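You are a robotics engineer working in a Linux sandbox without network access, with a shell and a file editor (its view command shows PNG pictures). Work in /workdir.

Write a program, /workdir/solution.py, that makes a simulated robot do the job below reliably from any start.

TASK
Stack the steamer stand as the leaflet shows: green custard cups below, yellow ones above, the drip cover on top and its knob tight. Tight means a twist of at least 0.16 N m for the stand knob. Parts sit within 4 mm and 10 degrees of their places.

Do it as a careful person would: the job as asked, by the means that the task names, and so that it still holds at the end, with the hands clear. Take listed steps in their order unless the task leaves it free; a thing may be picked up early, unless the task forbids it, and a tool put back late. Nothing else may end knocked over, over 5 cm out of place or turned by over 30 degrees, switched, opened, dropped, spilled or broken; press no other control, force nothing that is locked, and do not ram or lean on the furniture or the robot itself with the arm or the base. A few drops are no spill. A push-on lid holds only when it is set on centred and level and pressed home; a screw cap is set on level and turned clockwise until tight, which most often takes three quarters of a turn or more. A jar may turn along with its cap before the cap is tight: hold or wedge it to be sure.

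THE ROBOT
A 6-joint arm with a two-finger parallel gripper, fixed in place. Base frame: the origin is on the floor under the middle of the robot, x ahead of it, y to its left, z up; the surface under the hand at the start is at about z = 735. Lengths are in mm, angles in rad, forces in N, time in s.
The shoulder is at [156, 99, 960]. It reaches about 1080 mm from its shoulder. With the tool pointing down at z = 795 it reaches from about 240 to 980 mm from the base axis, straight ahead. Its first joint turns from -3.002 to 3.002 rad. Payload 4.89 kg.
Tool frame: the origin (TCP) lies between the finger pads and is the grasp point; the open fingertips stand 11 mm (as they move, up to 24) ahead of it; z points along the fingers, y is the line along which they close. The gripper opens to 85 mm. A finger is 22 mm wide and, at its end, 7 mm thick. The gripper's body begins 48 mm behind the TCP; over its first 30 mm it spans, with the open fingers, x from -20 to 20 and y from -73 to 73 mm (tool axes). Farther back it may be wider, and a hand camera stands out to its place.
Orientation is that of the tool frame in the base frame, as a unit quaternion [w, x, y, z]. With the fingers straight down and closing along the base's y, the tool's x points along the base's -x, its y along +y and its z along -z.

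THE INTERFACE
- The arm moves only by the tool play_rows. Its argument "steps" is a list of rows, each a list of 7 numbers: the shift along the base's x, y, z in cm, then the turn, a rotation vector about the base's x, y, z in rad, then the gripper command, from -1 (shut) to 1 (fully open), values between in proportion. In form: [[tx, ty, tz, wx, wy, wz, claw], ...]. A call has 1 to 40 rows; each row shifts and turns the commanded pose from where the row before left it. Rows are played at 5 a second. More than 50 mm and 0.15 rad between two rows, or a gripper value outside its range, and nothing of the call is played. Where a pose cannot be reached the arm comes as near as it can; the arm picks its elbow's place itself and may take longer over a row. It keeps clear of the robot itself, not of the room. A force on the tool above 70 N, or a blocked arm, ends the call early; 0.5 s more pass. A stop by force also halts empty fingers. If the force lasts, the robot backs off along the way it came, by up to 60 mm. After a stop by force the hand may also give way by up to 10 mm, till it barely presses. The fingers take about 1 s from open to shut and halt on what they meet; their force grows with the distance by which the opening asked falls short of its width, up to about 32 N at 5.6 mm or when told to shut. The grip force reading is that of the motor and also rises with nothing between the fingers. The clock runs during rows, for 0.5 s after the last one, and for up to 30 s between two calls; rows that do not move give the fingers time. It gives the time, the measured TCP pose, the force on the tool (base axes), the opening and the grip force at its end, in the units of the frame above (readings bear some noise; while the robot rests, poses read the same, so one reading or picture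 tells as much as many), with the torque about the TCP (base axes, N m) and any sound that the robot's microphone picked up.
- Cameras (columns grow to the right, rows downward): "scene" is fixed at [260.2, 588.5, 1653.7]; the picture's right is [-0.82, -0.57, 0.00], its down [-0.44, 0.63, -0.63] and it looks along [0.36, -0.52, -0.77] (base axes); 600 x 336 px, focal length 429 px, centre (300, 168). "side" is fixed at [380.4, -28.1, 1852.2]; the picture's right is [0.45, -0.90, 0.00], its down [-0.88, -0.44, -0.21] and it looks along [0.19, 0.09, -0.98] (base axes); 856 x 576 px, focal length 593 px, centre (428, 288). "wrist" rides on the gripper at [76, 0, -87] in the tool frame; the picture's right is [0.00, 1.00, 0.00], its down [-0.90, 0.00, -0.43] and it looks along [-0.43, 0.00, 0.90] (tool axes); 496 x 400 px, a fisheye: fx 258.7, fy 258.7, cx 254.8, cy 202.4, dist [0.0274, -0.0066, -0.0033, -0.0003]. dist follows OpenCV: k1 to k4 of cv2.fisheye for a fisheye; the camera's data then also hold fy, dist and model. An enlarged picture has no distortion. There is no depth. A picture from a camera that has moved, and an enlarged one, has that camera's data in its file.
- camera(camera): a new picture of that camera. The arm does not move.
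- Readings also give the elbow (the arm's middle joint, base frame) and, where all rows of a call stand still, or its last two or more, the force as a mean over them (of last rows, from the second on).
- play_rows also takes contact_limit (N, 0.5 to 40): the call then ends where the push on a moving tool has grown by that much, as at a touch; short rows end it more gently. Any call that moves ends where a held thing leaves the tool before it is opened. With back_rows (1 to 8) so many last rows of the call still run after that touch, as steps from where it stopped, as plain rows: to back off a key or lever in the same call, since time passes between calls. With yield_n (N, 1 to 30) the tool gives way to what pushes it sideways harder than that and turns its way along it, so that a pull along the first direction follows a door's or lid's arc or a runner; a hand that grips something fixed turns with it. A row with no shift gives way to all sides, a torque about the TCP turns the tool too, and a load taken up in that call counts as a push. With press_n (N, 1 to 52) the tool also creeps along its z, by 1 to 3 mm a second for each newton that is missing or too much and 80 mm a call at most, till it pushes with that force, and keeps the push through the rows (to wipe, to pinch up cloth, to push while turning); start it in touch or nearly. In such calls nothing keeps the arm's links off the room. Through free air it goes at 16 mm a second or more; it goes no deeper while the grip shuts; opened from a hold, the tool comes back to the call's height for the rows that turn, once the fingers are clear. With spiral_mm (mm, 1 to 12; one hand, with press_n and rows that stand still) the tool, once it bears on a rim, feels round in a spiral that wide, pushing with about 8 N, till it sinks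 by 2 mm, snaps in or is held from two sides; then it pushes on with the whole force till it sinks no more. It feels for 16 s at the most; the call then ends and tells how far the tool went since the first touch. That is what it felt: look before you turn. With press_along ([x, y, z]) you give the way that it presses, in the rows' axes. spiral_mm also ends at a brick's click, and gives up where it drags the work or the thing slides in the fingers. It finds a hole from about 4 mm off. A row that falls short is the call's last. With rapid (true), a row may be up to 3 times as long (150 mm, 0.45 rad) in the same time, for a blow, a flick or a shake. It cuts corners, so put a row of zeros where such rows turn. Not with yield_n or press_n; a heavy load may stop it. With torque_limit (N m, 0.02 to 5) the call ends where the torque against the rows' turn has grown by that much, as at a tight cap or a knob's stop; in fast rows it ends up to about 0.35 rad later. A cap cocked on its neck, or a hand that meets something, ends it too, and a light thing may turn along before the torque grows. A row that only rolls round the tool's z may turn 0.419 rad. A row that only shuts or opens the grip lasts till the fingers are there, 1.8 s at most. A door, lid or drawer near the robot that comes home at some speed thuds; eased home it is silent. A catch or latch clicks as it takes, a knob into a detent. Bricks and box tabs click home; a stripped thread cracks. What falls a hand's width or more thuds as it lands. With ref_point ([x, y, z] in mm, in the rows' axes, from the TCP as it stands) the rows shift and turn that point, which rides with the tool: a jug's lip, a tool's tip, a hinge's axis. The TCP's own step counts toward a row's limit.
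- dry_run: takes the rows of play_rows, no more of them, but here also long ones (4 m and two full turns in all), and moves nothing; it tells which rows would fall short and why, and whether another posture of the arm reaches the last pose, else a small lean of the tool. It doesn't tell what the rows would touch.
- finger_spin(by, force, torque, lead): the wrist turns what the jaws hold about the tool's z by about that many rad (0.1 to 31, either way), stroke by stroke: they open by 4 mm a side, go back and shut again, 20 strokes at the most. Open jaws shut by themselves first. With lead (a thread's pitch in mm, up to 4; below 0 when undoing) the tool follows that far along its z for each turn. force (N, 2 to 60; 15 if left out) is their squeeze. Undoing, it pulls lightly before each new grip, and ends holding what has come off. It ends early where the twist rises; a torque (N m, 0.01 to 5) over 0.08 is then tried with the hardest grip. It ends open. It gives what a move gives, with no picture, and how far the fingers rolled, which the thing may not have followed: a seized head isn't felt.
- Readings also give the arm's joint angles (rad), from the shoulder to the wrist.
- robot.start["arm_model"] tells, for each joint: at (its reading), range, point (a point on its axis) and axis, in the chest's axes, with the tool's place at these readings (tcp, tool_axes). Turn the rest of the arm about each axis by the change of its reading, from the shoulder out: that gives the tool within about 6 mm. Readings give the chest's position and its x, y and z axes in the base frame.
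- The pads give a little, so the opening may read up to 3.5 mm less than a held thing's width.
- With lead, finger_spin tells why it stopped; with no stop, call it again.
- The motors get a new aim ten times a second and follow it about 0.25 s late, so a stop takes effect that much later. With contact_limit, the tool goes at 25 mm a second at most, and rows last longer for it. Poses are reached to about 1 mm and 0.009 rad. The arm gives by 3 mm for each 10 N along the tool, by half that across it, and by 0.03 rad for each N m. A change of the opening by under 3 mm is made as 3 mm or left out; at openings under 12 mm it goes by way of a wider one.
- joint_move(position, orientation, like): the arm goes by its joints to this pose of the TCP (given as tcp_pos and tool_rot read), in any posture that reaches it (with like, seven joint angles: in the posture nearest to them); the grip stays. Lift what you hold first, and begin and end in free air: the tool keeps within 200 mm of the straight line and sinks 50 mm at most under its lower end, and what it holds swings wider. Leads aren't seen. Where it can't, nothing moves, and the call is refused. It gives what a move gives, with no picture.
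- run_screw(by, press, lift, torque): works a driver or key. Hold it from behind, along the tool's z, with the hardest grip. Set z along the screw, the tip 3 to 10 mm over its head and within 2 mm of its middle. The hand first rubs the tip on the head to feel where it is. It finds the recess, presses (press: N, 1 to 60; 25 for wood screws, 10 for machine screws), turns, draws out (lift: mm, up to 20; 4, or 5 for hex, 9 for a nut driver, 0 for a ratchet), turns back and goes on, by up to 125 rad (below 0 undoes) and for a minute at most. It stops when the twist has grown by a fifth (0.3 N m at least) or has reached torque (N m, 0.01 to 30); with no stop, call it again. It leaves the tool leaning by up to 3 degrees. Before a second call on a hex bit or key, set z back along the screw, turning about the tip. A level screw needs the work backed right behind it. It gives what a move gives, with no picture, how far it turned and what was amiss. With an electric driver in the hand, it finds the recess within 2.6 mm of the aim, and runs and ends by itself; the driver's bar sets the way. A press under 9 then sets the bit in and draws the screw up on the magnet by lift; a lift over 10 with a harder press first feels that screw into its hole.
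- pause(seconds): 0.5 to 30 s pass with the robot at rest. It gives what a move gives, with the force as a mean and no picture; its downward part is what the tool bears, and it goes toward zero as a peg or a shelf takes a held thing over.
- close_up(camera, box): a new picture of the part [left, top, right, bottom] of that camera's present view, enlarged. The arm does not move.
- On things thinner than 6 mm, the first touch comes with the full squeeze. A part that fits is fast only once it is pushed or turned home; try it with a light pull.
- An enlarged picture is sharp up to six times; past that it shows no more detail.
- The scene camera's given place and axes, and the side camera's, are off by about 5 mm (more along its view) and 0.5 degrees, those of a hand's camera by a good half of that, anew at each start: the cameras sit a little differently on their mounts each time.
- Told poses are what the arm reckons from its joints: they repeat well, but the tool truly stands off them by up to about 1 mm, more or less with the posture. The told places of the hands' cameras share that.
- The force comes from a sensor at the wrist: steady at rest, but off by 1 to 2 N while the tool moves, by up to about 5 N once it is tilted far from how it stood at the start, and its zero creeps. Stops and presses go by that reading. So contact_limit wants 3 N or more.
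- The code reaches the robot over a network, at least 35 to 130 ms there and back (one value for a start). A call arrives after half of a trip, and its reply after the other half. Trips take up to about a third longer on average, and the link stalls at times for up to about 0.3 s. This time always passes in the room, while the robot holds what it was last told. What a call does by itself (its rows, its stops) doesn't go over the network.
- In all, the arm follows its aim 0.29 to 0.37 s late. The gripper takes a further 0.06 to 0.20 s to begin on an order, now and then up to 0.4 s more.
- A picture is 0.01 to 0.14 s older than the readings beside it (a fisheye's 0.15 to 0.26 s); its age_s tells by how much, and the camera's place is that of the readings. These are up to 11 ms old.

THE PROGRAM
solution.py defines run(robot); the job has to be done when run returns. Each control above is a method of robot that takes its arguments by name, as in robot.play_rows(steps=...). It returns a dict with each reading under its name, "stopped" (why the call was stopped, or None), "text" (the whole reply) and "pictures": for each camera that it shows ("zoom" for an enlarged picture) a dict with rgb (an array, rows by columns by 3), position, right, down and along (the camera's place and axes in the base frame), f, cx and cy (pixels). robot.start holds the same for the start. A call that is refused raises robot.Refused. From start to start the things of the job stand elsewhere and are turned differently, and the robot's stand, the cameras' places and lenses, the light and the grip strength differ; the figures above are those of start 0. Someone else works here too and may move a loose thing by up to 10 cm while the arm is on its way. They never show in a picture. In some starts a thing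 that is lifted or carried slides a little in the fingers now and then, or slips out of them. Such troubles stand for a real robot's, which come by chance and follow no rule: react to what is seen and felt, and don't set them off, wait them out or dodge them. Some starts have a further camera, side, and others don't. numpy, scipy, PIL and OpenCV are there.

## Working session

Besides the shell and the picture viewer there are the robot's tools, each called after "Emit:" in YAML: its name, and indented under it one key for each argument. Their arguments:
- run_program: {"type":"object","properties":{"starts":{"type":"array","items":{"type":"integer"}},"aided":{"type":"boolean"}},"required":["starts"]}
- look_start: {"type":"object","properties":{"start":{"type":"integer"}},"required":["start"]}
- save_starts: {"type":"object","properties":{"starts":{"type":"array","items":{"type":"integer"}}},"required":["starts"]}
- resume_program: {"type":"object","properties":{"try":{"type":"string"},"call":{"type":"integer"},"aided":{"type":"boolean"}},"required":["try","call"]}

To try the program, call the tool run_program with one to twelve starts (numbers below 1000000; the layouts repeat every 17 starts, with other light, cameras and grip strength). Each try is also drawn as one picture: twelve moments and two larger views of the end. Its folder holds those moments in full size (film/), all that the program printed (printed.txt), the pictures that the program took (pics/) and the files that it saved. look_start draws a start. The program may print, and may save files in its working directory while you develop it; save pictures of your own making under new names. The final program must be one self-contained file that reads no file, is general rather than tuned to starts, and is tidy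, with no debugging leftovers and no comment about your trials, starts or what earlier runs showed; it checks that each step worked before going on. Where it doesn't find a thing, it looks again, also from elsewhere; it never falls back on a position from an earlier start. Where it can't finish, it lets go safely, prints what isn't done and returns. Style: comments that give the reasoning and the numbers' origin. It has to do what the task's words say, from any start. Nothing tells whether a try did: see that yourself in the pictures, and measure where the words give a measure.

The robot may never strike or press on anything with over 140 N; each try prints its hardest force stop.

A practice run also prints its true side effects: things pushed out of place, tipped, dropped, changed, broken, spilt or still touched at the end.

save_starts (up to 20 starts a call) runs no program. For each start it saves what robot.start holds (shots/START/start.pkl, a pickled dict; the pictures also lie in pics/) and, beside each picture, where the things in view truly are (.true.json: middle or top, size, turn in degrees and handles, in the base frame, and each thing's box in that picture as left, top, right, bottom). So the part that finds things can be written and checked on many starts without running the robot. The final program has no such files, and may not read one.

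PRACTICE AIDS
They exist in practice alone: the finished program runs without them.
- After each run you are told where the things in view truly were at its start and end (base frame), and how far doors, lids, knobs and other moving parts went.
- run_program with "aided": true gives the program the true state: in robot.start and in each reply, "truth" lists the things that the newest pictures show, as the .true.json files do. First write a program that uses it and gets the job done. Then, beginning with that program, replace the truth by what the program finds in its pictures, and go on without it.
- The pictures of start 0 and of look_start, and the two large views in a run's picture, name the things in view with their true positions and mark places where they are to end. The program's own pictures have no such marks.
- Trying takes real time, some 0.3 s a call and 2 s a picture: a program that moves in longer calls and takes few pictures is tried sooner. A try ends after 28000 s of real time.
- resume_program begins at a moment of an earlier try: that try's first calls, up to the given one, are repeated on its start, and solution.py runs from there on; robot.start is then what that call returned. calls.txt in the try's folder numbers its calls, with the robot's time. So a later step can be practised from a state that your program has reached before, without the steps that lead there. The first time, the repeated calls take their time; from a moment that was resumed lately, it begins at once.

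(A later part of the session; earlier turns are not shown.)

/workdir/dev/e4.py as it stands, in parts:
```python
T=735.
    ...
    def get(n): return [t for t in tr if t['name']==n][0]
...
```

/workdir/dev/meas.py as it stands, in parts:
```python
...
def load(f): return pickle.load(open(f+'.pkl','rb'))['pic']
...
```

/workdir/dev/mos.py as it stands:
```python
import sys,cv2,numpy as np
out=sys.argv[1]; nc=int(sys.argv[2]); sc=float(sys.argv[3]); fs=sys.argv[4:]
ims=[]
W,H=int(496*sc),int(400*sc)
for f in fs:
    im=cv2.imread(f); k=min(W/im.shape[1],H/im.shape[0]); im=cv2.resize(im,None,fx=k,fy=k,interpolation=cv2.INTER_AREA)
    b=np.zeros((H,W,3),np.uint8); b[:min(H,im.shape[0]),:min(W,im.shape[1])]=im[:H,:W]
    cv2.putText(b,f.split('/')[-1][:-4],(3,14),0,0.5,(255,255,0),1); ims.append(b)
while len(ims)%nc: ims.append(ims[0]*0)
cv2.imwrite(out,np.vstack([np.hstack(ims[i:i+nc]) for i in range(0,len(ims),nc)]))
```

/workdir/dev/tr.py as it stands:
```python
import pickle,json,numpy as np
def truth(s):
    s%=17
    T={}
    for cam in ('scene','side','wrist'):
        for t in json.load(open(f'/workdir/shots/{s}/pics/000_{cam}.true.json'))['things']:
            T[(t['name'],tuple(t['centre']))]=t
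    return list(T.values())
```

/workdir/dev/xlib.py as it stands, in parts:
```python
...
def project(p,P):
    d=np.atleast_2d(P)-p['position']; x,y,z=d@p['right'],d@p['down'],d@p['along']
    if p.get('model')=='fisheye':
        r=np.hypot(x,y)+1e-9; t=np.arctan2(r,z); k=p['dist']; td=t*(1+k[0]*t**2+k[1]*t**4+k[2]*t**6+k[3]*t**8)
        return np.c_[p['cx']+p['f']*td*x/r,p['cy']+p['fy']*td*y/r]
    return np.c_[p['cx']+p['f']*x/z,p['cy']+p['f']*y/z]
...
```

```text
[0.8931, 0.1317, 0.4301]), 'along': array([ 0.4255,  0.0625, -0.9028]), 'f': 1363.1, 'cx': 268.5, 'cy': 211.6, 'age_s': 0.183}
rows 4 {} -> 56.7 [488.5, 60.7, 949.9] [0.001, -0.072, 0.997, 0.0] F [0.1, 0.4, -0.5] M [-0.06, 0.01, -0.01] op 85.1 0.1 None j6 -0.319 1.2s
rows 5 {} -> 58.4 [411.3, 227.8, 949.9] [-0.001, -0.285, 0.959, -0.002] F [0.5, 0.2, 0.5] M [-0.02, 0.07, 0.0] op 85.1 0.1 None j6 -0.326 1.1s
cam gc_f 0.8s ['stopped', 'text', 'taken', 'truth', 'pictures']
rows 4 {} -> 60.0 [411.2, 226.5, 810.0] [0.001, -0.284, 0.959, 0.0] F [0.4, 0.1, 0.0] M [-0.01, 0.07, 0.01] op 85.1 0.0 None j6 -0.33 1.1s
zoom gc 1.2s {'position': array([346. , 186.1, 897.4]), 'right': array([-0.5457,  0.838 , -0.0014]), 'down': array([0.7558, 0.4929, 0.4311]), 'along': array([ 0.362 ,  0.2342, -0.9023]), 'f': 1057.3, 'cx': 258.0, 'cy': 212.4, 'age_s': 0.189}
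rows 4 {} -> 61.6 [410.9, 226.6, 950.0] [0.001, -0.284, 0.959, -0.001] F [-0.4, -0.8, 0.4] M [0.12, -0.05, -0.01] op 85.1 0.0 None j6 -0.328 1.0s
rows 7 {} -> 63.7 [402.6, 487.3, 950.3] [0.002, -0.461, 0.887, 0.0] F [0.8, 0.3, -0.2] M [-0.03, 0.11, 0.01] op 85.1 0.0 None j6 -0.227 1.3s
cam yc_f 1.0s ['stopped', 'text', 'taken', 'truth', 'pictures']
rows 4 {} -> 65.3 [403.4, 487.0, 809.8] [0.002, -0.461, 0.887, 0.0] F [0.6, 0.3, -0.4] M [-0.04, 0.1, 0.01] op 85.1 0.1 None j6 -0.227 1.0s
zoom yc 0.9s {'position': array([357.9, 425.2, 896.8]), 'right': array([-0.8183,  0.5749, -0.0017]), 'down': array([0.5175, 0.7378, 0.4334]), 'along': array([ 0.2505,  0.3537, -0.9012]), 'f': 1059.6, 'cx': 260.1, 'cy': 212.3, 'age_s': 0.174}
rows 4 {} -> 66.9 [402.8, 486.6, 950.0] [0.002, -0.461, 0.887, 0.0] F [1.3, 0.7, -0.8] M [-0.1, 0.17, 0.0] op 85.1 0.0 None j6 -0.227 1.1s
rows 7 {} -> 69.0 [646.2, 480.0, 949.9] [0.001, -0.336, 0.942, 0.002] F [0.2, 0.3, -0.1] M [-0.06, 0.04, 0.0] op 85.1 0.1 None j6 -0.176 1.3s
cam dc_f 0.7s ['stopped', 'text', 'taken', 'truth', 'pictures']
rows 4 {} -> 70.6 [645.5, 480.1, 809.6] [0.001, -0.336, 0.942, 0.001] F [0.5, 0.0, 0.4] M [0.0, 0.06, 0.01] op 85.1 0.0 None j6 -0.176 1.2s
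zoom dc 1.0s {'position': array([585.2, 432.3, 896.6]), 'right': array([-0.6335,  0.7737,  0.0019]), 'down': array([0.6979, 0.5704, 0.433 ]), 'along': array([ 0.334 ,  0.2757, -0.9014]), 'f': 395.2, 'cx': 256.4, 'cy': 228.6, 'age_s': 0.183}
rows 4 {} -> 72.2 [645.8, 480.5, 950.6] [0.001, -0.336, 0.942, 0.001] F [1.1, 0.5, -0.5] M [-0.07, 0.17, -0.01] op 85.1 0.1 None j6 -0.176 0.9s
REAL 1798949396.615874 83.74380850791931

start 23: the program ran to its end; ended at 75 s after 60 calls; force stops 0; side effects: none; picture: runs/006_start23/film.png
truly, at the start (base frame, mm): steamer stand foot middle [630.0, -100.0, 810.0], turned -90.0 degrees; short spacer middle [391.0, -226.0, 745.0], turned 65.0 degrees; cup tier middle [534.0, 80.0, 744.0], turned -93.0 degrees; green custard cup middle [479.0, 237.0, 750.0], turned 21.0 degrees; green custard cup middle [770.0, -101.0, 750.0], turned 147.0 degrees; green custard cup middle [719.0, -519.0, 750.0], turned -113.0 degrees; green custard cup middle [736.0, -434.0, 750.0], turned -122.0 degrees; long spacer middle [645.0, -425.0, 750.0], turned 29.0 degrees; cup tier middle [736.0, 104.0, 744.0], turned -74.0 degrees; yellow custard cup middle [410.0, -95.0, 750.0], turned 17.0 degrees; yellow custard cup middle [515.0, -130.0, 750.0], turned 75.0 degrees; yellow custard cup middle [644.0, -507.0, 750.0], turned -172.0 degrees; yellow custard cup middle [477.0, -249.0, 750.0], turned -46.0 degrees; short spacer middle [547.0, -481.0, 745.0], turned -20.0 degrees; drip cover middle [677.0, -276.0, 750.0], turned -91.0 degrees; stand knob middle [398.0, -332.0, 749.0], turned 14.0 degrees
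truly, at the end (base frame, mm): steamer stand foot middle [630.0, -100.0, 810.0], turned -90.0 degrees; short spacer middle [391.0, -226.0, 745.0], turned 65.0 degrees; cup tier middle [534.0, 80.0, 744.0], turned -93.0 degrees; green custard cup middle [479.0, 237.0, 750.0], turned 21.0 degrees; green custard cup middle [770.0, -101.0, 750.0], turned 147.0 degrees; green custard cup middle [719.0, -519.0, 750.0], turned -113.0 degrees; green custard cup middle [736.0, -434.0, 750.0], turned -122.0 degrees; long spacer middle [645.0, -425.0, 750.0], turned 29.0 degrees; cup tier middle [736.0, 104.0, 744.0], turned -74.0 degrees; yellow custard cup middle [410.0, -95.0, 750.0], turned 17.0 degrees; yellow custard cup middle [515.0, -130.0, 750.0], turned 75.0 degrees; yellow custard cup middle [644.0, -507.0, 750.0], turned -172.0 degrees; yellow custard cup middle [477.0, -249.0, 750.0], turned -46.0 degrees; short spacer middle [547.0, -481.0, 745.0], turned -20.0 degrees; drip cover middle [677.0, -276.0, 750.0], turned -91.0 degrees; stand knob middle [398.0, -332.0, 749.0], turned 14.0 degrees
.429 ]), 'along': array([ 0.3037, -0.3031, -0.9033]), 'f': 1363.1, 'cx': 257.6, 'cy': 206.2, 'age_s': 0.185}
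rows 4 {} -> 56.2 [398.1, -332.7, 950.1] [0.001, 0.38, 0.925, -0.001] F [-0.1, -0.2, 0.3] M [0.01, -0.03, -0.03] op 85.0 0.0 None j6 -0.284 1.4s
rows 13 {} -> 59.5 [478.5, 238.2, 949.9] [0.0, -0.255, 0.967, 0.0] F [-0.3, -0.3, 0.3] M [0.01, -0.08, -0.01] op 85.0 0.1 None j6 -0.281 2.3s
cam gc_f 1.1s ['stopped', 'text', 'taken', 'truth', 'pictures']
rows 4 {} -> 61.3 [478.6, 236.6, 810.8] [0.0, -0.255, 0.967, 0.001] F [-0.3, 0.0, 1.2] M [0.0, -0.08, 0.03] op 85.0 0.0 None j6 -0.284 1.4s
zoom gc 0.8s {'position': array([411.6, 200.1, 898. ]), 'right': array([-0.4922,  0.8705,  0.0024]), 'down': array([0.7867, 0.4436, 0.4293]), 'along': array([ 0.3726,  0.2131, -0.9032]), 'f': 1069.8, 'cx': 257.9, 'cy': 210.1, 'age_s': 0.186}
rows 4 {} -> 63.1 [479.7, 236.9, 949.5] [0.001, -0.255, 0.967, 0.001] F [0.0, 0.7, 0.1] M [-0.11, -0.05, -0.02] op 85.0 0.0 None j6 -0.284 1.2s
rows 9 {} -> 65.6 [409.5, -95.1, 949.6] [0.002, 0.133, 0.991, -0.001] F [0.0, -0.6, 0.6] M [0.07, 0.01, 0.01] op 85.0 0.0 None j6 -0.377 1.9s
cam yc_f 0.9s ['stopped', 'text', 'taken', 'truth', 'pictures']
rows 4 {} -> 67.3 [410.6, -95.1, 811.0] [0.001, 0.132, 0.991, -0.002] F [-0.1, 0.3, 0.7] M [-0.03, -0.04, 0.0] op 85.0 0.1 None j6 -0.377 1.2s
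zoom yc 0.8s {'position': array([337. , -73.6, 897.9]), 'right': array([ 0.2631,  0.9647, -0.0038]), 'down': array([ 0.8708, -0.2358,  0.4313]), 'along': array([ 0.4152, -0.1167, -0.9022]), 'f': 1067.5, 'cx': 260.0, 'cy': 218.6, 'age_s': 0.188}
rows 4 {} -> 69.1 [409.0, -95.0, 949.8] [0.001, 0.132, 0.991, 0.0] F [-0.5, -0.4, 0.2] M [0.06, -0.12, -0.01] op 85.0 0.1 None j6 -0.38 1.1s
rows 8 {} -> 71.5 [678.0, -276.1, 949.5] [0.002, 0.206, 0.979, 0.0] F [-0.2, 0.5, 1.0] M [-0.1, -0.05, -0.02] op 85.0 0.0 None j6 -0.204 1.6s
cam dc_f 1.0s ['stopped', 'text', 'taken', 'truth', 'pictures']
rows 4 {} -> 73.2 [677.1, -276.1, 809.5] [0.002, 0.206, 0.979, 0.0] F [-0.8, -0.8, 0.8] M [0.11, -0.14, 0.01] op 85.0 0.0 None j6 -0.204 1.3s
zoom dc 1.0s {'position': array([ 607.5, -243.7,  896.4]), 'right': array([ 0.4045,  0.9146, -0.0014]), 'down': array([ 0.8248, -0.364 ,  0.4327]), 'along': array([ 0.3952, -0.1762, -0.9015]), 'f': 393.5, 'cx': 253.0, 'cy': 229.7, 'age_s': 0.183}
rows 4 {} -> 75.0 [677.1, -275.9, 950.7] [0.002, 0.206, 0.979, 0.0] F [0.1, -0.2, -0.1] M [0.03, -0.02, -0.01] op 85.0 0.0 None j6 -0.204 1.2s
REAL 1798949415.076257 87.17911577224731

start 24: the program ran to its end; ended at 73 s after 60 calls; force stops 0; side effects: none; picture: runs/006_start24/film.png
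truly, at the start (base frame, mm): steamer stand foot middle [401.0, 334.0, 810.0], turned -48.0 degrees; short spacer middle [460.0, 457.0, 745.0], turned -8.0 degrees; cup tier middle [176.0, 425.0, 744.0], turned 96.0 degrees; green custard cup middle [320.0, 532.0, 750.0], turned 18.0 degrees; green custard cup middle [82.0, 730.0, 750.0], turned 174.0 degrees; green custard cup middle [541.0, 477.0, 750.0], turned 155.0 degrees; green custard cup middle [704.0, 153.0, 750.0], turned 16.0 degrees; long spacer middle [510.0, 166.0, 750.0], turned -16.0 degrees; cup tier middle [460.0, 669.0, 744.0], turned -39.0 degrees; yellow custard cup middle [251.0, 663.0, 750.0], turned 174.0 degrees; yellow custard cup middle [303.0, 821.0, 750.0], turned 76.0 degrees; yellow custard cup middle [761.0, 228.0, 750.0], turned -129.0 degrees; yellow custard cup middle [814.0, 447.0, 750.0], turned 159.0 degrees; short spacer middle [371.0, 496.0, 745.0], turned 23.0 degrees; drip cover middle [668.0, 363.0, 750.0], turned 70.0 degrees; stand knob middle [440.0, 143.0, 749.0], turned 69.0 degrees
truly, at the end (base frame, mm): steamer stand foot middle [401.0, 334.0, 810.0], turned -48.0 degrees; short spacer middle [460.0, 457.0, 745.0], turned -8.0 degrees; cup tier middle [176.0, 425.0, 744.0], turned 96.0 degrees; green custard cup middle [320.0, 532.0, 750.0], turned 18.0 degrees; green custard cup middle [82.0, 730.0, 750.0], turned 174.0 degrees; green custard cup middle [541.0, 477.0, 750.0], turned 155.0 degrees; green custard cup middle [704.0, 153.0, 750.0], turned 16.0 degrees; long spacer middle [510.0, 166.0, 750.0], turned -16.0 degrees; cup tier middle [460.0, 669.0, 744.0], turned -39.0 degrees; yellow custard cup middle [251.0, 663.0, 750.0], turned 174.0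 degrees; yellow custard cup middle [303.0, 821.0, 750.0], turned 76.0 degrees; yellow custard cup middle [761.0, 228.0, 750.0], turned -129.0 degrees; yellow custard cup middle [814.0, 447.0, 750.0], turned 159.0 degrees; short spacer middle [371.0, 496.0, 745.0], turned 23.0 degrees; drip cover middle [668.0, 363.0, 750.0], turned 70.0 degrees; stand knob middle [440.0, 143.0, 749.0], turned 69.0 degrees
9]), 'along': array([ 0.4039,  0.1556, -0.9014]), 'f': 1363.1, 'cx': 263.0, 'cy': 211.6, 'age_s': 0.206}
rows 4 {} -> 55.6 [439.4, 142.8, 949.7] [0.001, -0.181, 0.983, 0.001] F [0.3, -0.7, -0.2] M [0.11, 0.04, 0.0] op 85.1 0.1 None j6 -0.342 1.0s
rows 10 {} -> 58.3 [319.8, 531.6, 949.7] [0.0, -0.531, 0.847, 0.001] F [-1.5, -0.1, 0.7] M [0.05, -0.23, 0.01] op 85.1 0.1 None j6 -0.232 1.7s
cam gc_f 1.5s ['stopped', 'text', 'taken', 'truth', 'pictures']
rows 4 {} -> 60.0 [320.0, 531.8, 810.0] [0.0, -0.531, 0.847, 0.001] F [-0.2, -0.9, 0.3] M [0.13, -0.05, 0.02] op 85.1 0.1 None j6 -0.23 1.2s
zoom gc 1.1s {'position': array([285.3, 463.9, 897.1]), 'right': array([-0.8987,  0.4386,  0.0016]), 'down': array([0.3964, 0.8107, 0.4309]), 'along': array([ 0.1876,  0.3879, -0.9024]), 'f': 1067.5, 'cx': 255.7, 'cy': 210.2, 'age_s': 0.199}
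rows 4 {} -> 61.6 [320.5, 532.8, 950.1] [0.0, -0.531, 0.847, 0.001] F [-0.8, -0.3, -0.9] M [0.06, -0.14, 0.0] op 85.1 0.1 None j6 -0.23 1.7s
rows 5 {} -> 63.4 [250.7, 662.7, 950.0] [-0.001, -0.602, 0.799, 0.001] F [0.5, -0.9, -0.2] M [0.14, 0.04, 0.01] op 85.1 0.2 None j6 -0.197 1.5s
cam yc_f 1.2s ['stopped', 'text', 'taken', 'truth', 'pictures']
rows 4 {} -> 65.0 [251.0, 662.8, 809.7] [-0.001, -0.602, 0.799, 0.001] F [-1.1, -1.2, 0.0] M [0.18, -0.16, 0.0] op 85.1 0.1 None j6 -0.197 1.0s
zoom yc 1.3s {'position': array([229. , 589.6, 897. ]), 'right': array([-0.9608,  0.2773,  0.0019]), 'down': array([0.2509, 0.8667, 0.431 ]), 'along': array([ 0.1179,  0.4146, -0.9023]), 'f': 1057.3, 'cx': 258.0, 'cy': 210.2, 'age_s': 0.201}
rows 4 {} -> 66.7 [251.3, 663.0, 950.0] [-0.001, -0.602, 0.799, 0.001] F [0.1, 0.2, -0.5] M [-0.02, 0.02, -0.01] op 85.1 0.1 None j6 -0.197 1.0s
rows 12 {} -> 69.8 [668.2, 362.2, 950.5] [-0.001, -0.265, 0.964, -0.001] F [-0.8, 0.0, 0.7] M [0.0, -0.13, 0.02] op 85.1 0.1 None j6 -0.188 1.8s
cam dc_f 1.4s ['stopped', 'text', 'taken', 'truth', 'pictures']
rows 4 {} -> 71.5 [668.4, 363.4, 809.5] [-0.001, -0.265, 0.964, -0.001] F [-0.2, -1.0, -0.1] M [0.17, -0.04, 0.04] op 85.1 0.1 None j6 -0.188 1.1s
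zoom dc 1.2s {'position': array([602.1, 325.7, 896.9]), 'right': array([-0.5106,  0.8598, -0.0019]), 'down': array([0.7759, 0.4619, 0.4297]), 'along': array([ 0.3703,  0.2179, -0.903 ]), 'f': 394.3, 'cx': 253.1, 'cy': 231.9, 'age_s': 0.204}
rows 4 {} -> 73.2 [667.5, 363.2, 950.3] [0.0, -0.265, 0.964, -0.001] F [-0.1, -0.5, -0.4] M [0.08, -0.03, -0.01] op 85.1 0.0 None j6 -0.188 1.1s
REAL 1798949369.059171 83.53527808189392
```

```bash
cd /workdir; cat > /tmp/a.py <<'E'
import sys,glob; sys.path.insert(0,'dev')
from tr import *; from xlib import *
def hsv(c): return cv2.cvtColor(np.float32(c).reshape(-1,1,3)/255,cv2.COLOR_RGB2HSV)[:,0]
for d in sorted(glob.glob('runs/006_*')):
    s=int(d.split('start')[1]); T=truth(s); S={}
    for i in range(3):
        p=pickle.load(open(f'{d}/sv{i}.pkl','rb'))['pic']
        for t in T:
            c=np.array(t['centre'],float); n=t['name'][:5]; h=t['size'][2]
            if n in('steam','cup t','drip '): P=[c[0]+74*np.cos(np.radians(t['yaw']+20))*.9,c[1]+74*np.sin(np.radians(t['yaw']+20))*.9,739]
            else: P=[c[0],c[1],735+h*.8]
            for nm,Q in((n,P),('wood',[c[0]+t['size'][0]/2+20,c[1],735])):
                u,v=project(p,np.array(Q))[0]
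                if 30<u<466 and 5<v<240: S.setdefault(nm,[]).append(p['rgb'][int(v),int(u)])
    print(s,' | '.join(k+' '+' '.join('%.2g-%.2g'%tuple(np.percentile(hsv(S[k])[:,j],[10,90])) if j else '%d-%d'%tuple(np.percentile((hsv(S[k])[:,j]+90)%360-90,[10,90])) for j in range(3)) for k in('wood','yello','green','cup t','stand')).replace('0.','.'))
E
python3 /tmp/a.py; python3 dev/mos.py v/m.png 4 0.8 runs/006_start{4,15,12}/{sv0,sv1,sv2,post0}.png runs/006_start{5,8,11,16}/post1.png
```

```text
1 wood 26-38 .38-.53 .51-.64 | yello 54-59 .21-.27 .86-.91 | green 81-83 .32-.34 .8-.86 | cup t 43-49 .022-.1 .66-.89 | stand 30-38 .071-.072 .33-.33
10 wood 25-29 .35-.46 .52-.72 | yello 52-59 .18-.23 .92-1 | green 85-89 .23-.28 .85-.97 | cup t -23-15 .0048-.012 .91-.98 | stand 222-238 .029-.038 .29-.3
11 wood 24-26 .45-.55 .48-.64 | yello 44-51 .3-.39 .97-1 | green 74-77 .3-.35 .8-.88 | cup t 30-31 .12-.13 .73-.82 | stand 26-26 .11-.11 .31-.31
12 wood 25-26 .51-.56 .65-.94 | yello 47-59 .044-.25 .97-1 | green 58-64 .12-.28 .92-1 | cup t 2-25 .016-.14 .85-1 | stand 21-26 .15-.17 .35-.45
13 wood 27-35 .41-.51 .57-.79 | yello 51-57 .19-.28 .95-.99 | green 76-81 .25-.33 .87-.95 | cup t 15-176 .012-.073 .77-.96 | stand 0-0 .035-.035 .33-.33
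15 wood 26-29 .42-.52 .64-.72 | yello 58-59 .15-.29 1-1 | green 76-83 .25-.34 .96-.99 | cup t 29-38 .066-.067 .87-.89 | stand 44-58 .036-.071 .37-.37
16 wood 27-30 .42-.51 .6-.75 | yello 55-60 .2-.3 1-1 | green 73-83 .23-.32 .94-1 | cup t -11-114 .0039-.11 .78-1 | stand 35-35 .045-.045 .43-.43
23 wood 24-28 .38-.51 .49-.64 | yello 51-56 .16-.25 .86-.99 | green 78-82 .26-.32 .78-.91 | cup t 22-31 .04-.086 .69-.89 | stand 12-14 .05-.051 .32-.37
24 wood 27-46 .35-.49 .52-.68 | yello 52-56 .26-.32 .94-.97 | green 87-88 .31-.32 .86-.9 | cup t 80-203 .023-.041 .79-.99 | stand 2-26 .012-.019 .37-.4
4 wood 27-43 .28-.51 .69-.89 | yello 16-59 .012-.098 1-1 | green 41-68 .069-.22 1-1 | cup t 11-59 .0016-.024 1-1 | stand 31-41 .049-.065 .37-.47
5 wood 27-33 .38-.47 .64-.8 | yello 59-62 .077-.13 .97-1 | green 56-81 .068-.21 .98-1 | cup t 77-111 .026-.032 .82-.94 | stand 47-192 .023-.023 .34-.34
8 wood 27-41 .31-.49 .45-.74 | yello 53-60 .17-.28 .87-1 | green 85-88 .22-.32 .85-.99 | cup t 59-111 .0092-.029 .73-.96 | stand 149-149 .027-.027 .29-.29
```

View /workdir/v/m.png

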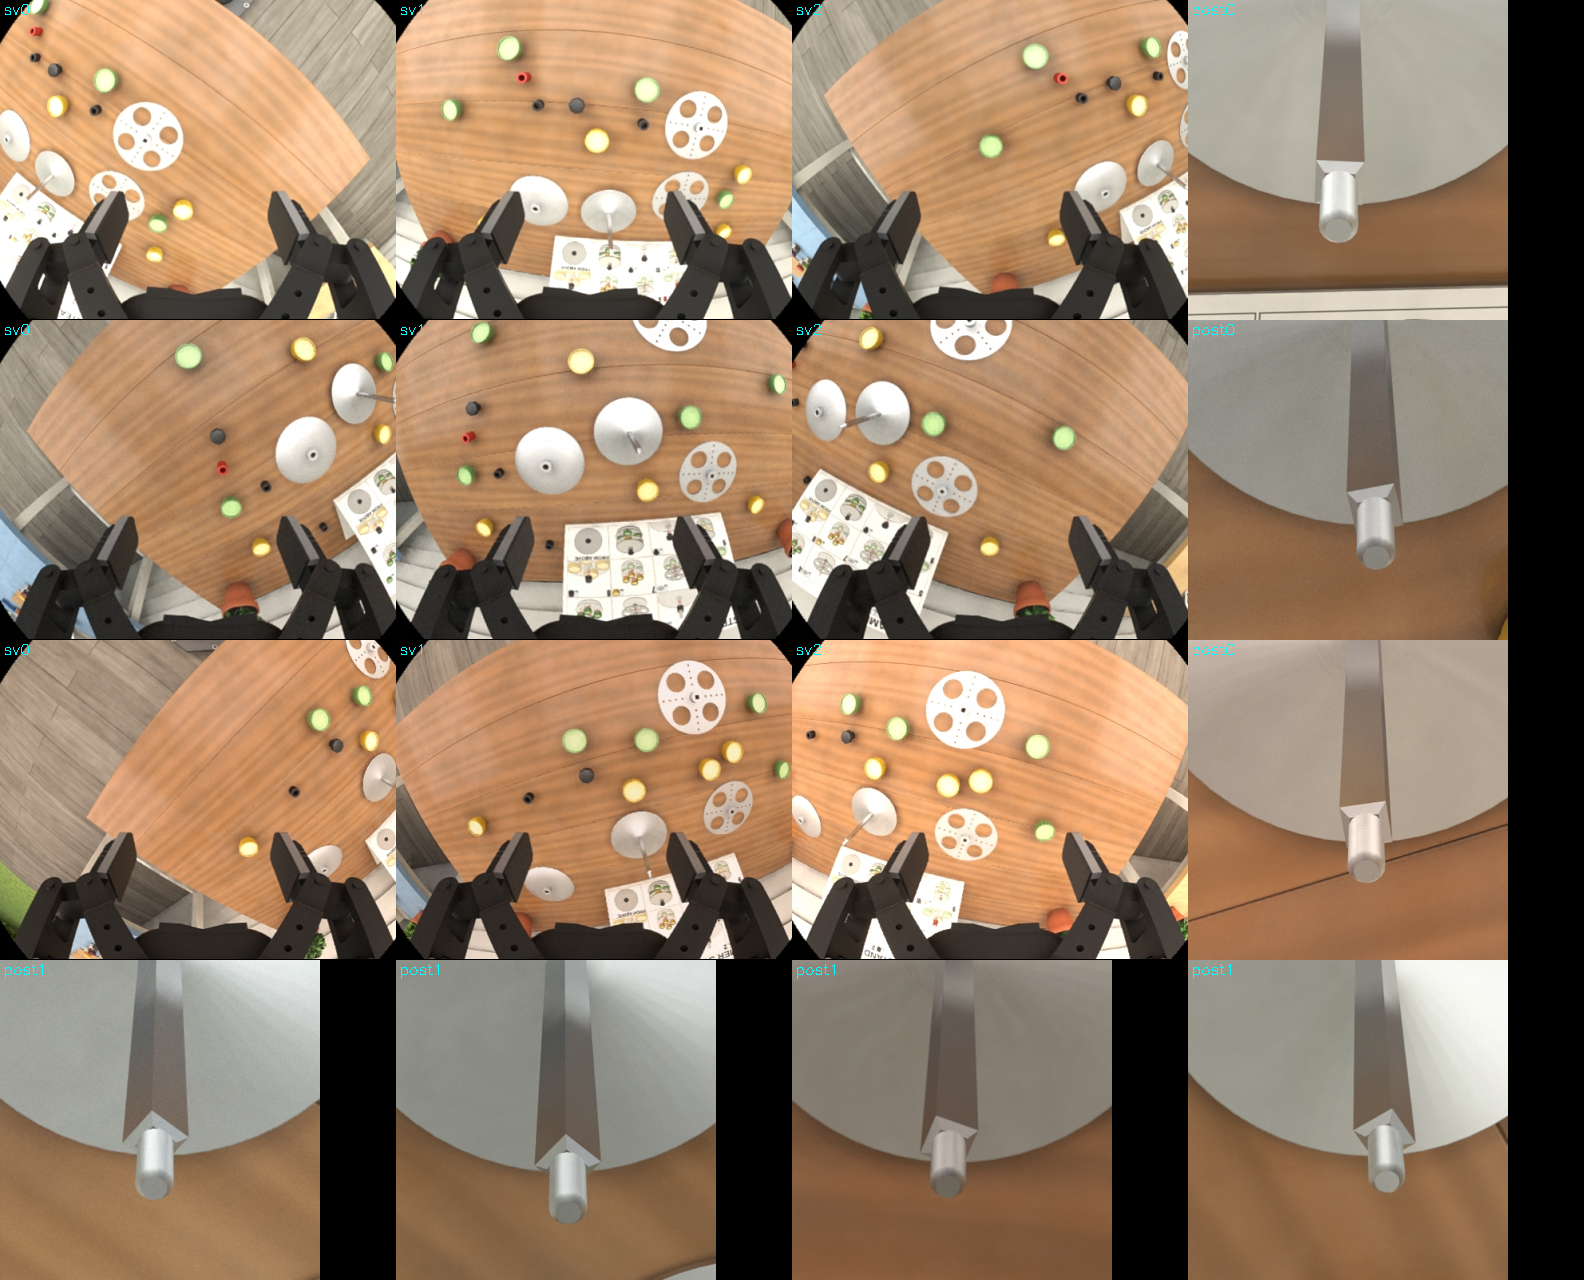

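```bash
mkdir -p /workdir/src; cd /workdir; cat > src/a_parts.py <<'E'
"""Stack the steamer stand in the order of its leaflet and screw the knob tight.

The hand camera does the seeing. Wide pictures tell where the parts lie; in enlarged
ones a part's known outline is fitted to the edges, which gives its pose to a few tenths
of a millimetre. A part is measured on the table just before it is gripped, in the fingers
just before it is set, and on the stand afterwards.

Lengths are in mm and angles in rad. A pose is a 4 x 4 matrix in the base frame; a part's
own frame lies in the middle of its underside, with z up.
"""
from dataclasses import dataclass
from itertools import product

import cv2
import numpy as np
from scipy.ndimage import gaussian_filter1d, map_coordinates
from scipy.optimize import least_squares
from scipy.spatial.transform import Rotation


# ---------------------------------------------------------------------------- the parts
# All sizes of parts were measured in calibrated close-ups.

@dataclass(frozen=True)
class Kind:
    name: str
    colour: str
    solids: tuple       # convex pieces, each as (radius, height) rings from the bottom up
    width: float = 0.0  # between the pads
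    tips: float = 0.0   # height of the fingertips over the underside, when it is gripped

    @property
    def radius(self):
        return max(r for solid in self.solids for r, _ in solid)

    @property
    def height(self):
        return max(z for solid in self.solids for _, z in solid)


def tube(length):
    return (((10.3, 0), (11, 0.7), (11, length - 0.7), (10.3, length)),)


CUP_SOLIDS = (((18, 0), (20, 2), (20, 14)), ((23.5, 14), (24, 14.5), (24, 28.8), (23, 30)))
SHORT = Kind("short spacer", "black", tube(20), 22, 4)
LONG = Kind("long spacer", "red", tube(30), 22, 8)
GREEN = Kind("green cup", "green", CUP_SOLIDS, 48, 16.5)   # tips stay over the shoulder
YELLOW = Kind("yellow cup", "yellow", CUP_SOLIDS, 48, 16.5)
KNOB = Kind("knob", "black", (((10, 0), (10, 15)), ((15.7, 14.5), (15.7, 27), (14, 28.7))), 31, 12)
TIER = Kind("cup tier", "steel", (((80, 0), (80, 3)), ((12, 3), (12, 18))), 24, 5)
COVER = Kind("drip cover", "steel",
             (((80, 0), (80, 2.5), (50, 10), (13, 14)), ((13, 14), (13, 30))), 26, 16)
FOOT = Kind("foot", "steel", (((71.2, 0), (71.2, 8), (10, 14)),))
POST = Kind("post", "post", (((5.7, 14), (5.7, 135), (3, 150.5)),))
CUPS = (GREEN, YELLOW)
DISCS = (TIER, COVER, FOOT)

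POST_HALF = 4.0       # the post is square, and so is a tier's bore, with 0.3 mm of play a side
SHOULDER = 134.7      # here the square ends and the round, threaded stub begins
POST_TOP = 150.5
HOLE_CIRCLE = 50.0    # the cups' holes lie on the diagonals of the square
HOLE_RADIUS = 20.9

# The leaflet's steps, each with the height of the part's underside over the table: the sum
# of what lies below it. Cups hang by their shoulder; the cover's rim hangs below its hub.
STEPS = ([(SHORT, 14), (TIER, 34)] + [(GREEN, 23)] * 4 + [(LONG, 52), (TIER, 82)]
         + [(YELLOW, 71)] * 4 + [(SHORT, 100), (COVER, 108), (KNOB, 138)])

# The leaflet is an A3 board that leans back on a prop.
LEAFLET_HALF, LEAFLET_HEIGHT, LEAFLET_DEPTH, LEAFLET_LEAN = 212.0, 275.0, 165.0, 0.49


# ---------------------------------------------------------------------------- geometry

def pose_of(position=(0, 0, 0), turn=(0, 0, 0)):
    pose = np.eye(4)
    pose[:3, :3] = Rotation.from_rotvec(turn).as_matrix()
    pose[:3, 3] = position
    return pose


def upright(xy, z, yaw=0.0):
    return pose_of((xy[0], xy[1], z), (0, 0, yaw))


def raised(pose, by):
    return pose_of((0, 0, by)) @ pose


def apply(pose, points):
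    return np.asarray(points, float) @ pose[:3, :3].T + pose[:3, 3]


def inverse(pose):
    return np.linalg.inv(pose)


def wrap(angle, period=2 * np.pi):
    return (angle + period / 2) % period - period / 2


def heading(angle):
    return np.array([np.cos(angle), np.sin(angle)])


def yaw_of(pose):
    """Turn about the vertical, read from the y axis: a hand leans about that axis only."""
    return np.arctan2(-pose[0, 1], pose[1, 1])


def lean_of(pose):
    return np.arccos(min(1.0, abs(pose[2, 2])))


def apart(a, b):
    return float(np.hypot(a[0] - b[0], a[1] - b[1]))


def ring(radius, z, count, centre=(0, 0)):
    """Points of a level circle, anticlockwise."""
    a = np.arange(count) * 2 * np.pi / count
    return np.c_[centre[0] + radius * np.cos(a), centre[1] + radius * np.sin(a), np.full(count, z)]


def solid_points(solid, count=48):
    return np.vstack([ring(r, z, count) for r, z in solid])


def box_points(low, high, pitch):
    """A lattice over the faces of a box."""
    axes = [np.linspace(a, b, 2 + int(abs(b - a) / pitch)) for a, b in zip(low, high)]
    points = np.array(list(product(*axes)))
    return points[((points == low) | (points == high)).any(1)]


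# ---------------------------------------------------------------------------- the hand's shape

PALM = 48.0  # the gripper's body begins so far behind the TCP


def tips_ahead(opening):
    """How far the fingertips stand ahead of the TCP; measured by touching the table."""
    return float(np.interp(opening, [22, 32, 48, 60, 85], [24.2, 23.3, 21.3, 18.5, 10.7]))


def finger_boxes(opening):
    """Boxes (low corner, high corner; tool frame) round the pads, fingers, links and palm."""
    half, tip = opening / 2, tips_ahead(opening)
    left = [((-11.5, half, tip - 38), (11.5, half + 8, tip)),
            ((-8, half + 7, tip - 45), (8, half + 16, tip - 8)),
            ((-19.5, half - 1, tip - 62), (19.5, half + 24, tip - 40)),
            ((-20, 13, -80), (20, min(73, half + 52), tip - 52))]
    right = [((a[0], -b[1], a[2]), (b[0], -a[1], b[2])) for a, b in left]
    return left + right + [((-20, -40, -80), (20, 40, -PALM))]


# Farther back, as the fixed cameras show them: the camera, its bracket and a plug.
BACK_BOXES = [((58, -18, -112), (98, 18, -70)), ((35, -15, -150), (80, 15, -100)),
              ((-62, -16, -150), (-35, 16, -105))]
BODY_RADIUS = 41.0
E
cat > src/b_vision.py <<'E'


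# ---------------------------------------------------------------------------- pictures

WOOD = np.array([200.0, 140.0, 101.0])  # the table top under neutral light

# Mixes of red, green and blue that are higher on a part than on all that may lie behind it.
# The post's polished sides mirror the table, so they are darker than the steel round them.
CONTRAST = {"steel": (-0.4, 0, 1), "post": (0.2, 0, -1), "black": (-1, 0, 0),
            "red": (1, -1.6, 0), "yellow": (0, 1, -1.3), "green": (-0.6, 1, -0.4)}


def camera_pose(picture):
    axes = np.array([picture["right"], picture["down"], picture["along"]], float).T
    return pose_of(picture["position"], Rotation.from_matrix(axes).as_rotvec())


def white_balance(rgb):
    """Channel gains that bring the table, the main orange thing in view, to its own colour."""
    pixels = rgb.reshape(-1, 3).astype(float) + 1
    r, g, b = pixels.T
    wood = (r < 250) & (r > 70) & (g < 0.85 * r) & (g > 0.55 * r) & (b < 0.88 * g) & (b > 0.5 * g)
    if wood.mean() < 0.03:
        return np.ones(3)
    return WOOD / WOOD[1] / np.median(pixels[wood] / g[wood, None], axis=0)


class View:
    """A picture, the pose of its camera, and which of its pixels are hidden by known things."""

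    def __init__(self, picture, pose, gains):
        self.lens = picture
        self.rgb = picture["rgb"].astype(np.float32) * np.float32(gains)
        self.pose = pose
        self.tool = None
        self.hidden = np.zeros(self.rgb.shape[:2], np.uint8)
        if picture.get("model") == "fisheye":  # its corners are black
            v, u = np.indices(self.hidden.shape)
            self.hidden[np.hypot(u - picture["cx"], v - picture["cy"]) > 1.05 * picture["f"]] = 1

    def project(self, points, pose=None):
        """Pixels (column, row) of points in the base frame."""
        lens = self.lens
        x, y, z = apply(inverse(self.pose if pose is None else pose), np.atleast_2d(points)).T
        if lens.get("model") == "fisheye":
            off = np.hypot(x, y) + 1e-9
            angle = np.minimum(np.arctan2(off, z), 1.4)
            scale = angle * np.polyval([*lens["dist"][::-1], 1], angle ** 2) / off
        else:
            scale = 1 / np.maximum(z, 1.0)
        return np.c_[lens["cx"] + lens["f"] * x * scale,
                     lens["cy"] + lens.get("fy", lens["f"]) * y * scale] - 0.5

    def pixels_per_mm(self, point):
        return self.lens["f"] / np.linalg.norm(point - self.pose[:3, 3])

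    def shows(self, pixels):
        rows, columns = self.hidden.shape
        u, v = np.round(pixels).astype(int).T
        inside = (u > 1) & (u < columns - 2) & (v > 1) & (v < rows - 2)
        return inside & (self.hidden[v.clip(0, rows - 1), u.clip(0, columns - 1)] == 0)

    def hide(self, points):
        """Mark the picture of a convex body as telling nothing."""
        hull = cv2.convexHull(np.round(self.project(points).clip(-9999, 9999)).astype(np.int32))
        cv2.fillConvexPoly(self.hidden, hull, 1)

    def hide_part(self, kind, pose, margin=1.0):
        for solid in kind.solids:
            self.hide(apply(pose, solid_points([(r + margin, z) for r, z in solid])))

    def hide_hand(self, tool, opening):
        self.tool = tool
        for low, high in finger_boxes(opening):
            self.hide(apply(tool, box_points(low, high, 15)))

    def colours(self):
        """Masks by material. Ratios of channels, taken against the wood's, ignore shade."""
        r, g, b = (cv2.GaussianBlur(self.rgb, (0, 0), 0.6) + 4).transpose(2, 0, 1)
        greener = np.log(g / r) - np.log(WOOD[1] / WOOD[0])
        bluer = np.log(b / g) - np.log(WOOD[2] / WOOD[1])
        wood = (abs(greener + 0.02) < 0.21) & (abs(greener - 0.5 * bluer) < 0.2) & (bluer > -0.6)
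        light = np.median(r[wood]) if wood.any() else 150.0
        black = (r < 0.33 * light) | ((r < 0.62 * light) & (greener > 0.18) & (bluer > 0.15))
        red = (greener < -0.42) & (bluer > -0.3)
        black &= ~red & (g < 1.2 * r)
        green = (greener > 0.46) & (greener - bluer > 0.35) & ~black
        yellow = (greener > 0.05) & (greener < 0.4) & (greener - bluer > 0.5) & ~black
        steel = (greener > 0.19) & (bluer > 0.15) & ~black & ~green
        return {"wood": wood & ~black, "black": black, "red": red, "green": green,
                "yellow": yellow, "steel": steel}

    def plan(self, xs, ys, z):
        """The masks as they lie on a level plane, and "seen" for where that plane is in view."""
        x, y = np.meshgrid(xs, ys)
        pixels = self.project(np.c_[x.ravel(), y.ravel(), np.full(x.size, z)])
        eye = self.pose[:3, 3]
        steep = np.hypot(x - eye[0], y - eye[1]) < 1.9 * (eye[2] - z)
        seen = self.shows(pixels).reshape(x.shape) & steep
        grid = pixels.reshape(*x.shape, 2).astype(np.float32)
        plan = {name: seen & (cv2.remap(np.float32(mask), grid, None, cv2.INTER_LINEAR) > 0.5)
                for name, mask in self.colours().items()}
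        plan["seen"] = seen
        return plan


# ---------------------------------------------------------------------------- finding parts

CELL = 2.0  # mm to a cell of a plan


@dataclass(eq=False)
class Part:
    """A loose part on the table."""
    kind: Kind
    xy: np.ndarray
    yaw: float = 0.0
    slant: float = 0.0  # how slantwise it was seen, and so how rough its place is
    failures: int = 0


def share(mask, seen, kernel):
    """At each cell: the share of `mask` in the kernel's seen cells, and the share that is seen."""
    kernel = np.float32(kernel) / kernel.sum()
    hits, known = (cv2.filter2D(np.float32(m), -1, kernel, borderType=cv2.BORDER_CONSTANT)
                   for m in (mask, seen))
    return hits / np.maximum(known, 1e-3), known


def annulus(inner, outer):
    span = np.arange(-int(outer / CELL) - 1, int(outer / CELL) + 2) * CELL
    distance = np.hypot(*np.meshgrid(span, span))
    return (distance >= inner) & (distance <= outer)


def plan_under(view, z):
    eye = view.pose[:3, 3]
    span = np.arange(-1.7, 1.7, CELL / (eye[2] - z)) * (eye[2] - z)
    return eye[0] + span, eye[1] + span, view.plan(eye[0] + span, eye[1] + span, z)


def find_rims(xs, ys, plan, radius, least=0.6):
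    """Middles of the circles that have steel just inside and wood just outside."""
    inside, known = share(plan["steel"], plan["seen"], annulus(radius - 7, radius - 2))
    outside, _ = share(plan["wood"], plan["seen"], annulus(radius + 3, radius + 8))
    score = inside * outside * (known > 0.62)
    middles = []
    while score.max() > least:
        row, column = np.unravel_index(score.argmax(), score.shape)
        middles.append(np.array([xs[column], ys[row]]))
        cv2.circle(score, (int(column), int(row)), int(radius / CELL), 0, -1)
    return middles


def find_discs(xs, ys, plan):
    """The foot, the cover and the tiers; a tier shows wood in its holes."""
    found = [Part(FOOT, xy) for xy in find_rims(xs, ys, plan, FOOT.radius)]
    for xy in find_rims(xs, ys, plan, TIER.radius):
        x, y = np.meshgrid(xs - xy[0], ys - xy[1])
        band = plan["seen"] & (abs(np.hypot(x, y) - HOLE_CIRCLE) < 12)
        holes = band & ~plan["steel"]
        if holes.sum() > 0.25 * band.sum():
            # Four holes make a fourth harmonic round the hub; its phase is their turn.
            phase = np.angle(np.exp(4j * np.arctan2(y[holes], x[holes])).sum())
            found.append(Part(TIER, xy, phase / 4 + np.pi / 4))
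        else:
            found.append(Part(COVER, xy))
    return found


def shadow_area(kind, slant):
    """Area of a small part's picture on the table, seen at this tangent from the vertical."""
    tall = kind.height * {KNOB: 0.6, GREEN: 0.7, YELLOW: 0.7}.get(kind, 1.0)
    return np.pi * kind.radius ** 2 + 2 * kind.radius * tall * slant


def find_small(xs, ys, plan, eye, z):
    """Cups, spacers and the knob: patches of their size and colour with wood round them."""
    found = []
    strange = plan["seen"] & ~plan["wood"]
    # Whole patches come first, as glare may bleach a cup's middle; a part that touches
    # something else in the picture still stands out by its own colour.
    for mask in (strange, plan["black"], plan["red"], plan["green"], plan["yellow"]):
        mask = cv2.morphologyEx(np.uint8(mask), cv2.MORPH_OPEN, np.ones((3, 3), np.uint8))
        for contour in cv2.findContours(mask, cv2.RETR_LIST, cv2.CHAIN_APPROX_NONE)[0]:
            hull = cv2.convexHull(contour)
            if not 150 < cv2.contourArea(hull) * CELL ** 2 < 6000:
                continue
            patch = cv2.fillConvexPoly(np.zeros_like(mask), hull, 1)
            near, far = (cv2.dilate(patch, np.ones((n, n), np.uint8)) > 0 for n in (5, 11))
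            patch, border = patch > 0, far & ~near
            if (plan["seen"][near].mean() < 0.97 or strange[patch].mean() < 0.75
                    or plan["wood"][border].mean() < 0.55):
                continue
            rows, columns = np.nonzero(patch)
            offset = np.array([xs[columns].mean(), ys[rows].mean()]) - eye[:2]
            slant = np.linalg.norm(offset) / (eye[2] - z)
            part = {name: plan[name][patch].mean() for name in ("black", "red", "green", "yellow")}
            if part["red"] > 0.3:
                kinds = [LONG]
            elif part["black"] > 0.5:
                kinds = [SHORT, KNOB]
            elif part["green"] + part["yellow"] > 0.08:
                kinds = [GREEN if part["green"] > 0.25 * part["yellow"] else YELLOW]
            else:
                continue
            # Blur and contact shadow add about 1 mm all round.
            area = patch.sum() * CELL ** 2 - 1.0 * cv2.arcLength(hull, True) * CELL
            shrink = {k: 1 - 0.6 * k.height / (eye[2] - z) for k in kinds}
            misfit = {k: abs(np.log(area * shrink[k] ** 2 / shadow_area(k, slant))) for k in kinds}
            kind = min(kinds, key=misfit.get)
            xy = eye[:2] + offset * shrink[kind]
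            if misfit[kind] < 0.5 and all(apart(xy, p.xy) > p.kind.radius + 6 for p in found):
                found.append(Part(kind, xy, slant=slant))
    return found


def find_parts(view, table):
    """All loose parts that a picture shows, and the plan that they were found in."""
    xs, ys, plan = plan_under(view, table)
    eye = view.pose[:3, 3]
    discs = find_discs(xs, ys, plan)
    for disc in discs:
        offset, rim = disc.xy - eye[:2], disc.kind.solids[0][1][1]
        disc.slant = np.linalg.norm(offset) / (eye[2] - table)
        disc.xy = disc.xy - offset * rim / (eye[2] - table)  # the rim lies over the table
    return discs + find_small(xs, ys, plan, eye, table), (xs, ys, plan)


def find_leaflet(xs, ys, wood, seen, table):
    """Pose of the leaflet's lower edge (x along it, y to the back), or None.

    It is a straight edge of the leaflet's length with wood before it and at both its ends,
    which tells it from the wall and from the edges of the table."""
    cell = xs[1] - xs[0]
    span = np.arange(-int(250 / cell), int(250 / cell) + 1) * cell
    x, y = np.meshgrid(span, span)
    best, pose = 0.2, None
    for yaw in np.radians(np.arange(0, 360, 3.0)):
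        along, back = x * np.cos(yaw) + y * np.sin(yaw), y * np.cos(yaw) - x * np.sin(yaw)
        edge = abs(along) < LEAFLET_HALF - 5
        score = share(seen & ~wood, np.ones_like(seen), edge & (back > 2) & (back < 25))[0]
        score *= share(wood, seen, edge & (back < -2) & (back > -25))[0]
        for side in (-1, 1):
            end = (abs(side * along - LEAFLET_HALF - 17) < 12) & (back > 0) & (back < 30)
            score *= share(wood, seen, end)[0]
        if score.max() > best:
            row, column = np.unravel_index(score.argmax(), score.shape)
            best, pose = score.max(), upright((xs[column], ys[row]), table, yaw)
    return pose


# ---------------------------------------------------------------------------- fitting outlines
# An edge model gives points on a part (own frame) and, in the picture, the normals that
# lead from the part's own colour outward.

def normals_of(view, pose, points, tangents, outward):
    pixels = view.project(apply(pose, points))
    along, out = (view.project(apply(pose, points + 0.01 * d)) - pixels for d in (tangents, outward))
    normals = np.c_[along[:, 1], -along[:, 0]] / (np.linalg.norm(along, axis=1)[:, None] + 1e-12)
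    return normals * np.sign((normals * out).sum(1))[:, None]


def disc_edges(view, kind, pose):
    """Rims of the upper faces. The walls below them mirror the wood and don't count."""
    circles = [((0, 0), kind.radius, kind.solids[0][1][1], 120, 1)]
    if kind is COVER:
        circles.append(((0, 0), 6.3, 28.8, 20, -1))
    if kind is TIER:
        for a in np.arange(4) * np.pi / 2:
            circles.append((HOLE_CIRCLE * heading(a + np.pi / 4), HOLE_RADIUS, 3, 32, -1))
            circles += [(r * heading(a), 2.4, 3, 6, -1) for r in (28, 42, 56, 70)]  # steam holes
    points = np.vstack([ring(r, z, n, centre) for centre, r, z, n, _ in circles])
    outward = np.vstack([ring(sign, 0, n) for _, _, _, n, sign in circles])
    return points, normals_of(view, pose, points, np.cross(outward, (0, 0, 1)), outward)


def post_edges(view, kind, pose):
    """The border of those sides of the post that face the camera."""
    eye = apply(inverse(pose), view.pose[:3, 3])
    up = np.array([0.0, 0.0, 1.0])
    edges = []
    for face in ring(1, 0, 4):
        if eye @ face <= POST_HALF:
            continue
        across = np.cross(up, face)
        edges += [(POST_HALF * face + s * across + SHOULDER * up, across, up)
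                  for s in np.linspace(-3.5, 3.5, 24)]
        for side in (across, -across):
            if eye @ side <= POST_HALF:
                edges += [(POST_HALF * (face + side) + z * up, up, side)
                          for z in np.linspace(105, SHOULDER - 1, 24)]
    points, tangents, outward = np.array(edges).reshape(-1, 3, 3).transpose(1, 0, 2)
    return points, normals_of(view, pose, points, tangents, outward)


def outline_edges(view, kind, pose):
    """The silhouette of a turned part: its pieces' hulls, where no other piece covers them."""
    pieces = []
    for solid in kind.solids:
        points = solid_points(solid, 96)
        pixels = np.float32(view.project(apply(pose, points)))
        order = cv2.convexHull(pixels, returnPoints=False)[:, 0]
        pieces.append((points[order], pixels[order]))
    all_points, all_normals = [], []
    for points, pixels in pieces:
        closed, steps = np.vstack([points, points[:1]]), np.roll(pixels, -1, 0) - pixels
        way = np.r_[0, np.cumsum(np.linalg.norm(steps, axis=1))]
        at = np.linspace(0, way[-1], 120, endpoint=False)
        samples = np.array([np.interp(at, way, c) for c in closed.T]).T
        tangents = steps[np.searchsorted(way, at, "right") - 1]
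        normals = np.c_[tangents[:, 1], -tangents[:, 0]] / np.linalg.norm(tangents, axis=1)[:, None]
        seen_at = view.project(apply(pose, samples))
        normals *= np.sign(((seen_at - pixels.mean(0)) * normals).sum(1))[:, None]
        free = [all(other is pixels or cv2.pointPolygonTest(other, tuple(p), True) < -1
                    for _, other in pieces) for p in seen_at]
        all_points.append(samples[free])
        all_normals.append(normals[free])
    return np.vstack(all_points), np.vstack(all_normals)


@dataclass
class Fit:
    pose: np.ndarray
    quality: float       # share of the outline in view that lies on an edge
    points: np.ndarray   # these are the points that do, with their edges and normals
    edges: np.ndarray
    normals: np.ndarray

    def good(self, least=0.55):
        return self.quality > least and len(self.points) >= 25


def search_edges(view, image, pixels, normals, span):
    """The steepest fall of the image along each normal, within `span` pixels."""
    steps = np.arange(-span - 3, span + 3.1, 0.5)
    line = pixels[:, None] + steps[None, :, None] * normals[:, None]
    profile = map_coordinates(image, [line[..., 1], line[..., 0]], order=1, mode="nearest")
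    blur = max(2.0, span / 5)
    fall = -gaussian_filter1d(profile, blur, axis=1, order=1) * blur * 2.5  # height of a step
    fall *= view.shows(line.reshape(-1, 2)).reshape(fall.shape)
    peak = fall[:, 5:-5].argmax(1) + 5
    before, top, after = (fall[np.arange(len(pixels)), peak + k] for k in (-1, 0, 1))
    shift = ((before - after) / np.minimum(before - 2 * top + after, -1e-9)).clip(-1, 1)
    return pixels + (steps[peak] + 0.25 * shift)[:, None] * normals, top > 7  # over the grain


def fit_pose(view, kind, start, spread, search=4.0, frame=None):
    """Fit a part's outline to the picture, beginning at the pose `start`.

    `spread` tells how far the pose may be off: three shifts and three turns, along and about
    the axes of `frame` (by default the base's, through the part). Edges are sought up to
    `search` mm away at first, and ever nearer as the fit settles."""
    model = disc_edges if kind in DISCS else post_edges if kind is POST else outline_edges
    image = cv2.GaussianBlur(view.rgb @ np.float32(CONTRAST[kind.colour]), (0, 0), 0.8)
    frame = pose_of(start[:3, 3]) if frame is None else frame
    spread = np.maximum(spread, 1e-6)
    local = inverse(frame) @ start
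    scale = view.pixels_per_mm(apply(start, (0, 0, SHOULDER if kind is POST else 10)))
    near = max(0.5 if kind is KNOB else 0.3, 0.8 / scale)  # the knob's lobes stand out by 0.5

    def posed(x):
        return frame @ pose_of(x[:3] * spread[:3], x[3:] * spread[3:]) @ local

    x = np.zeros(6)
    for span in np.geomspace(max(search, 2 * near), 2 * near, 6):
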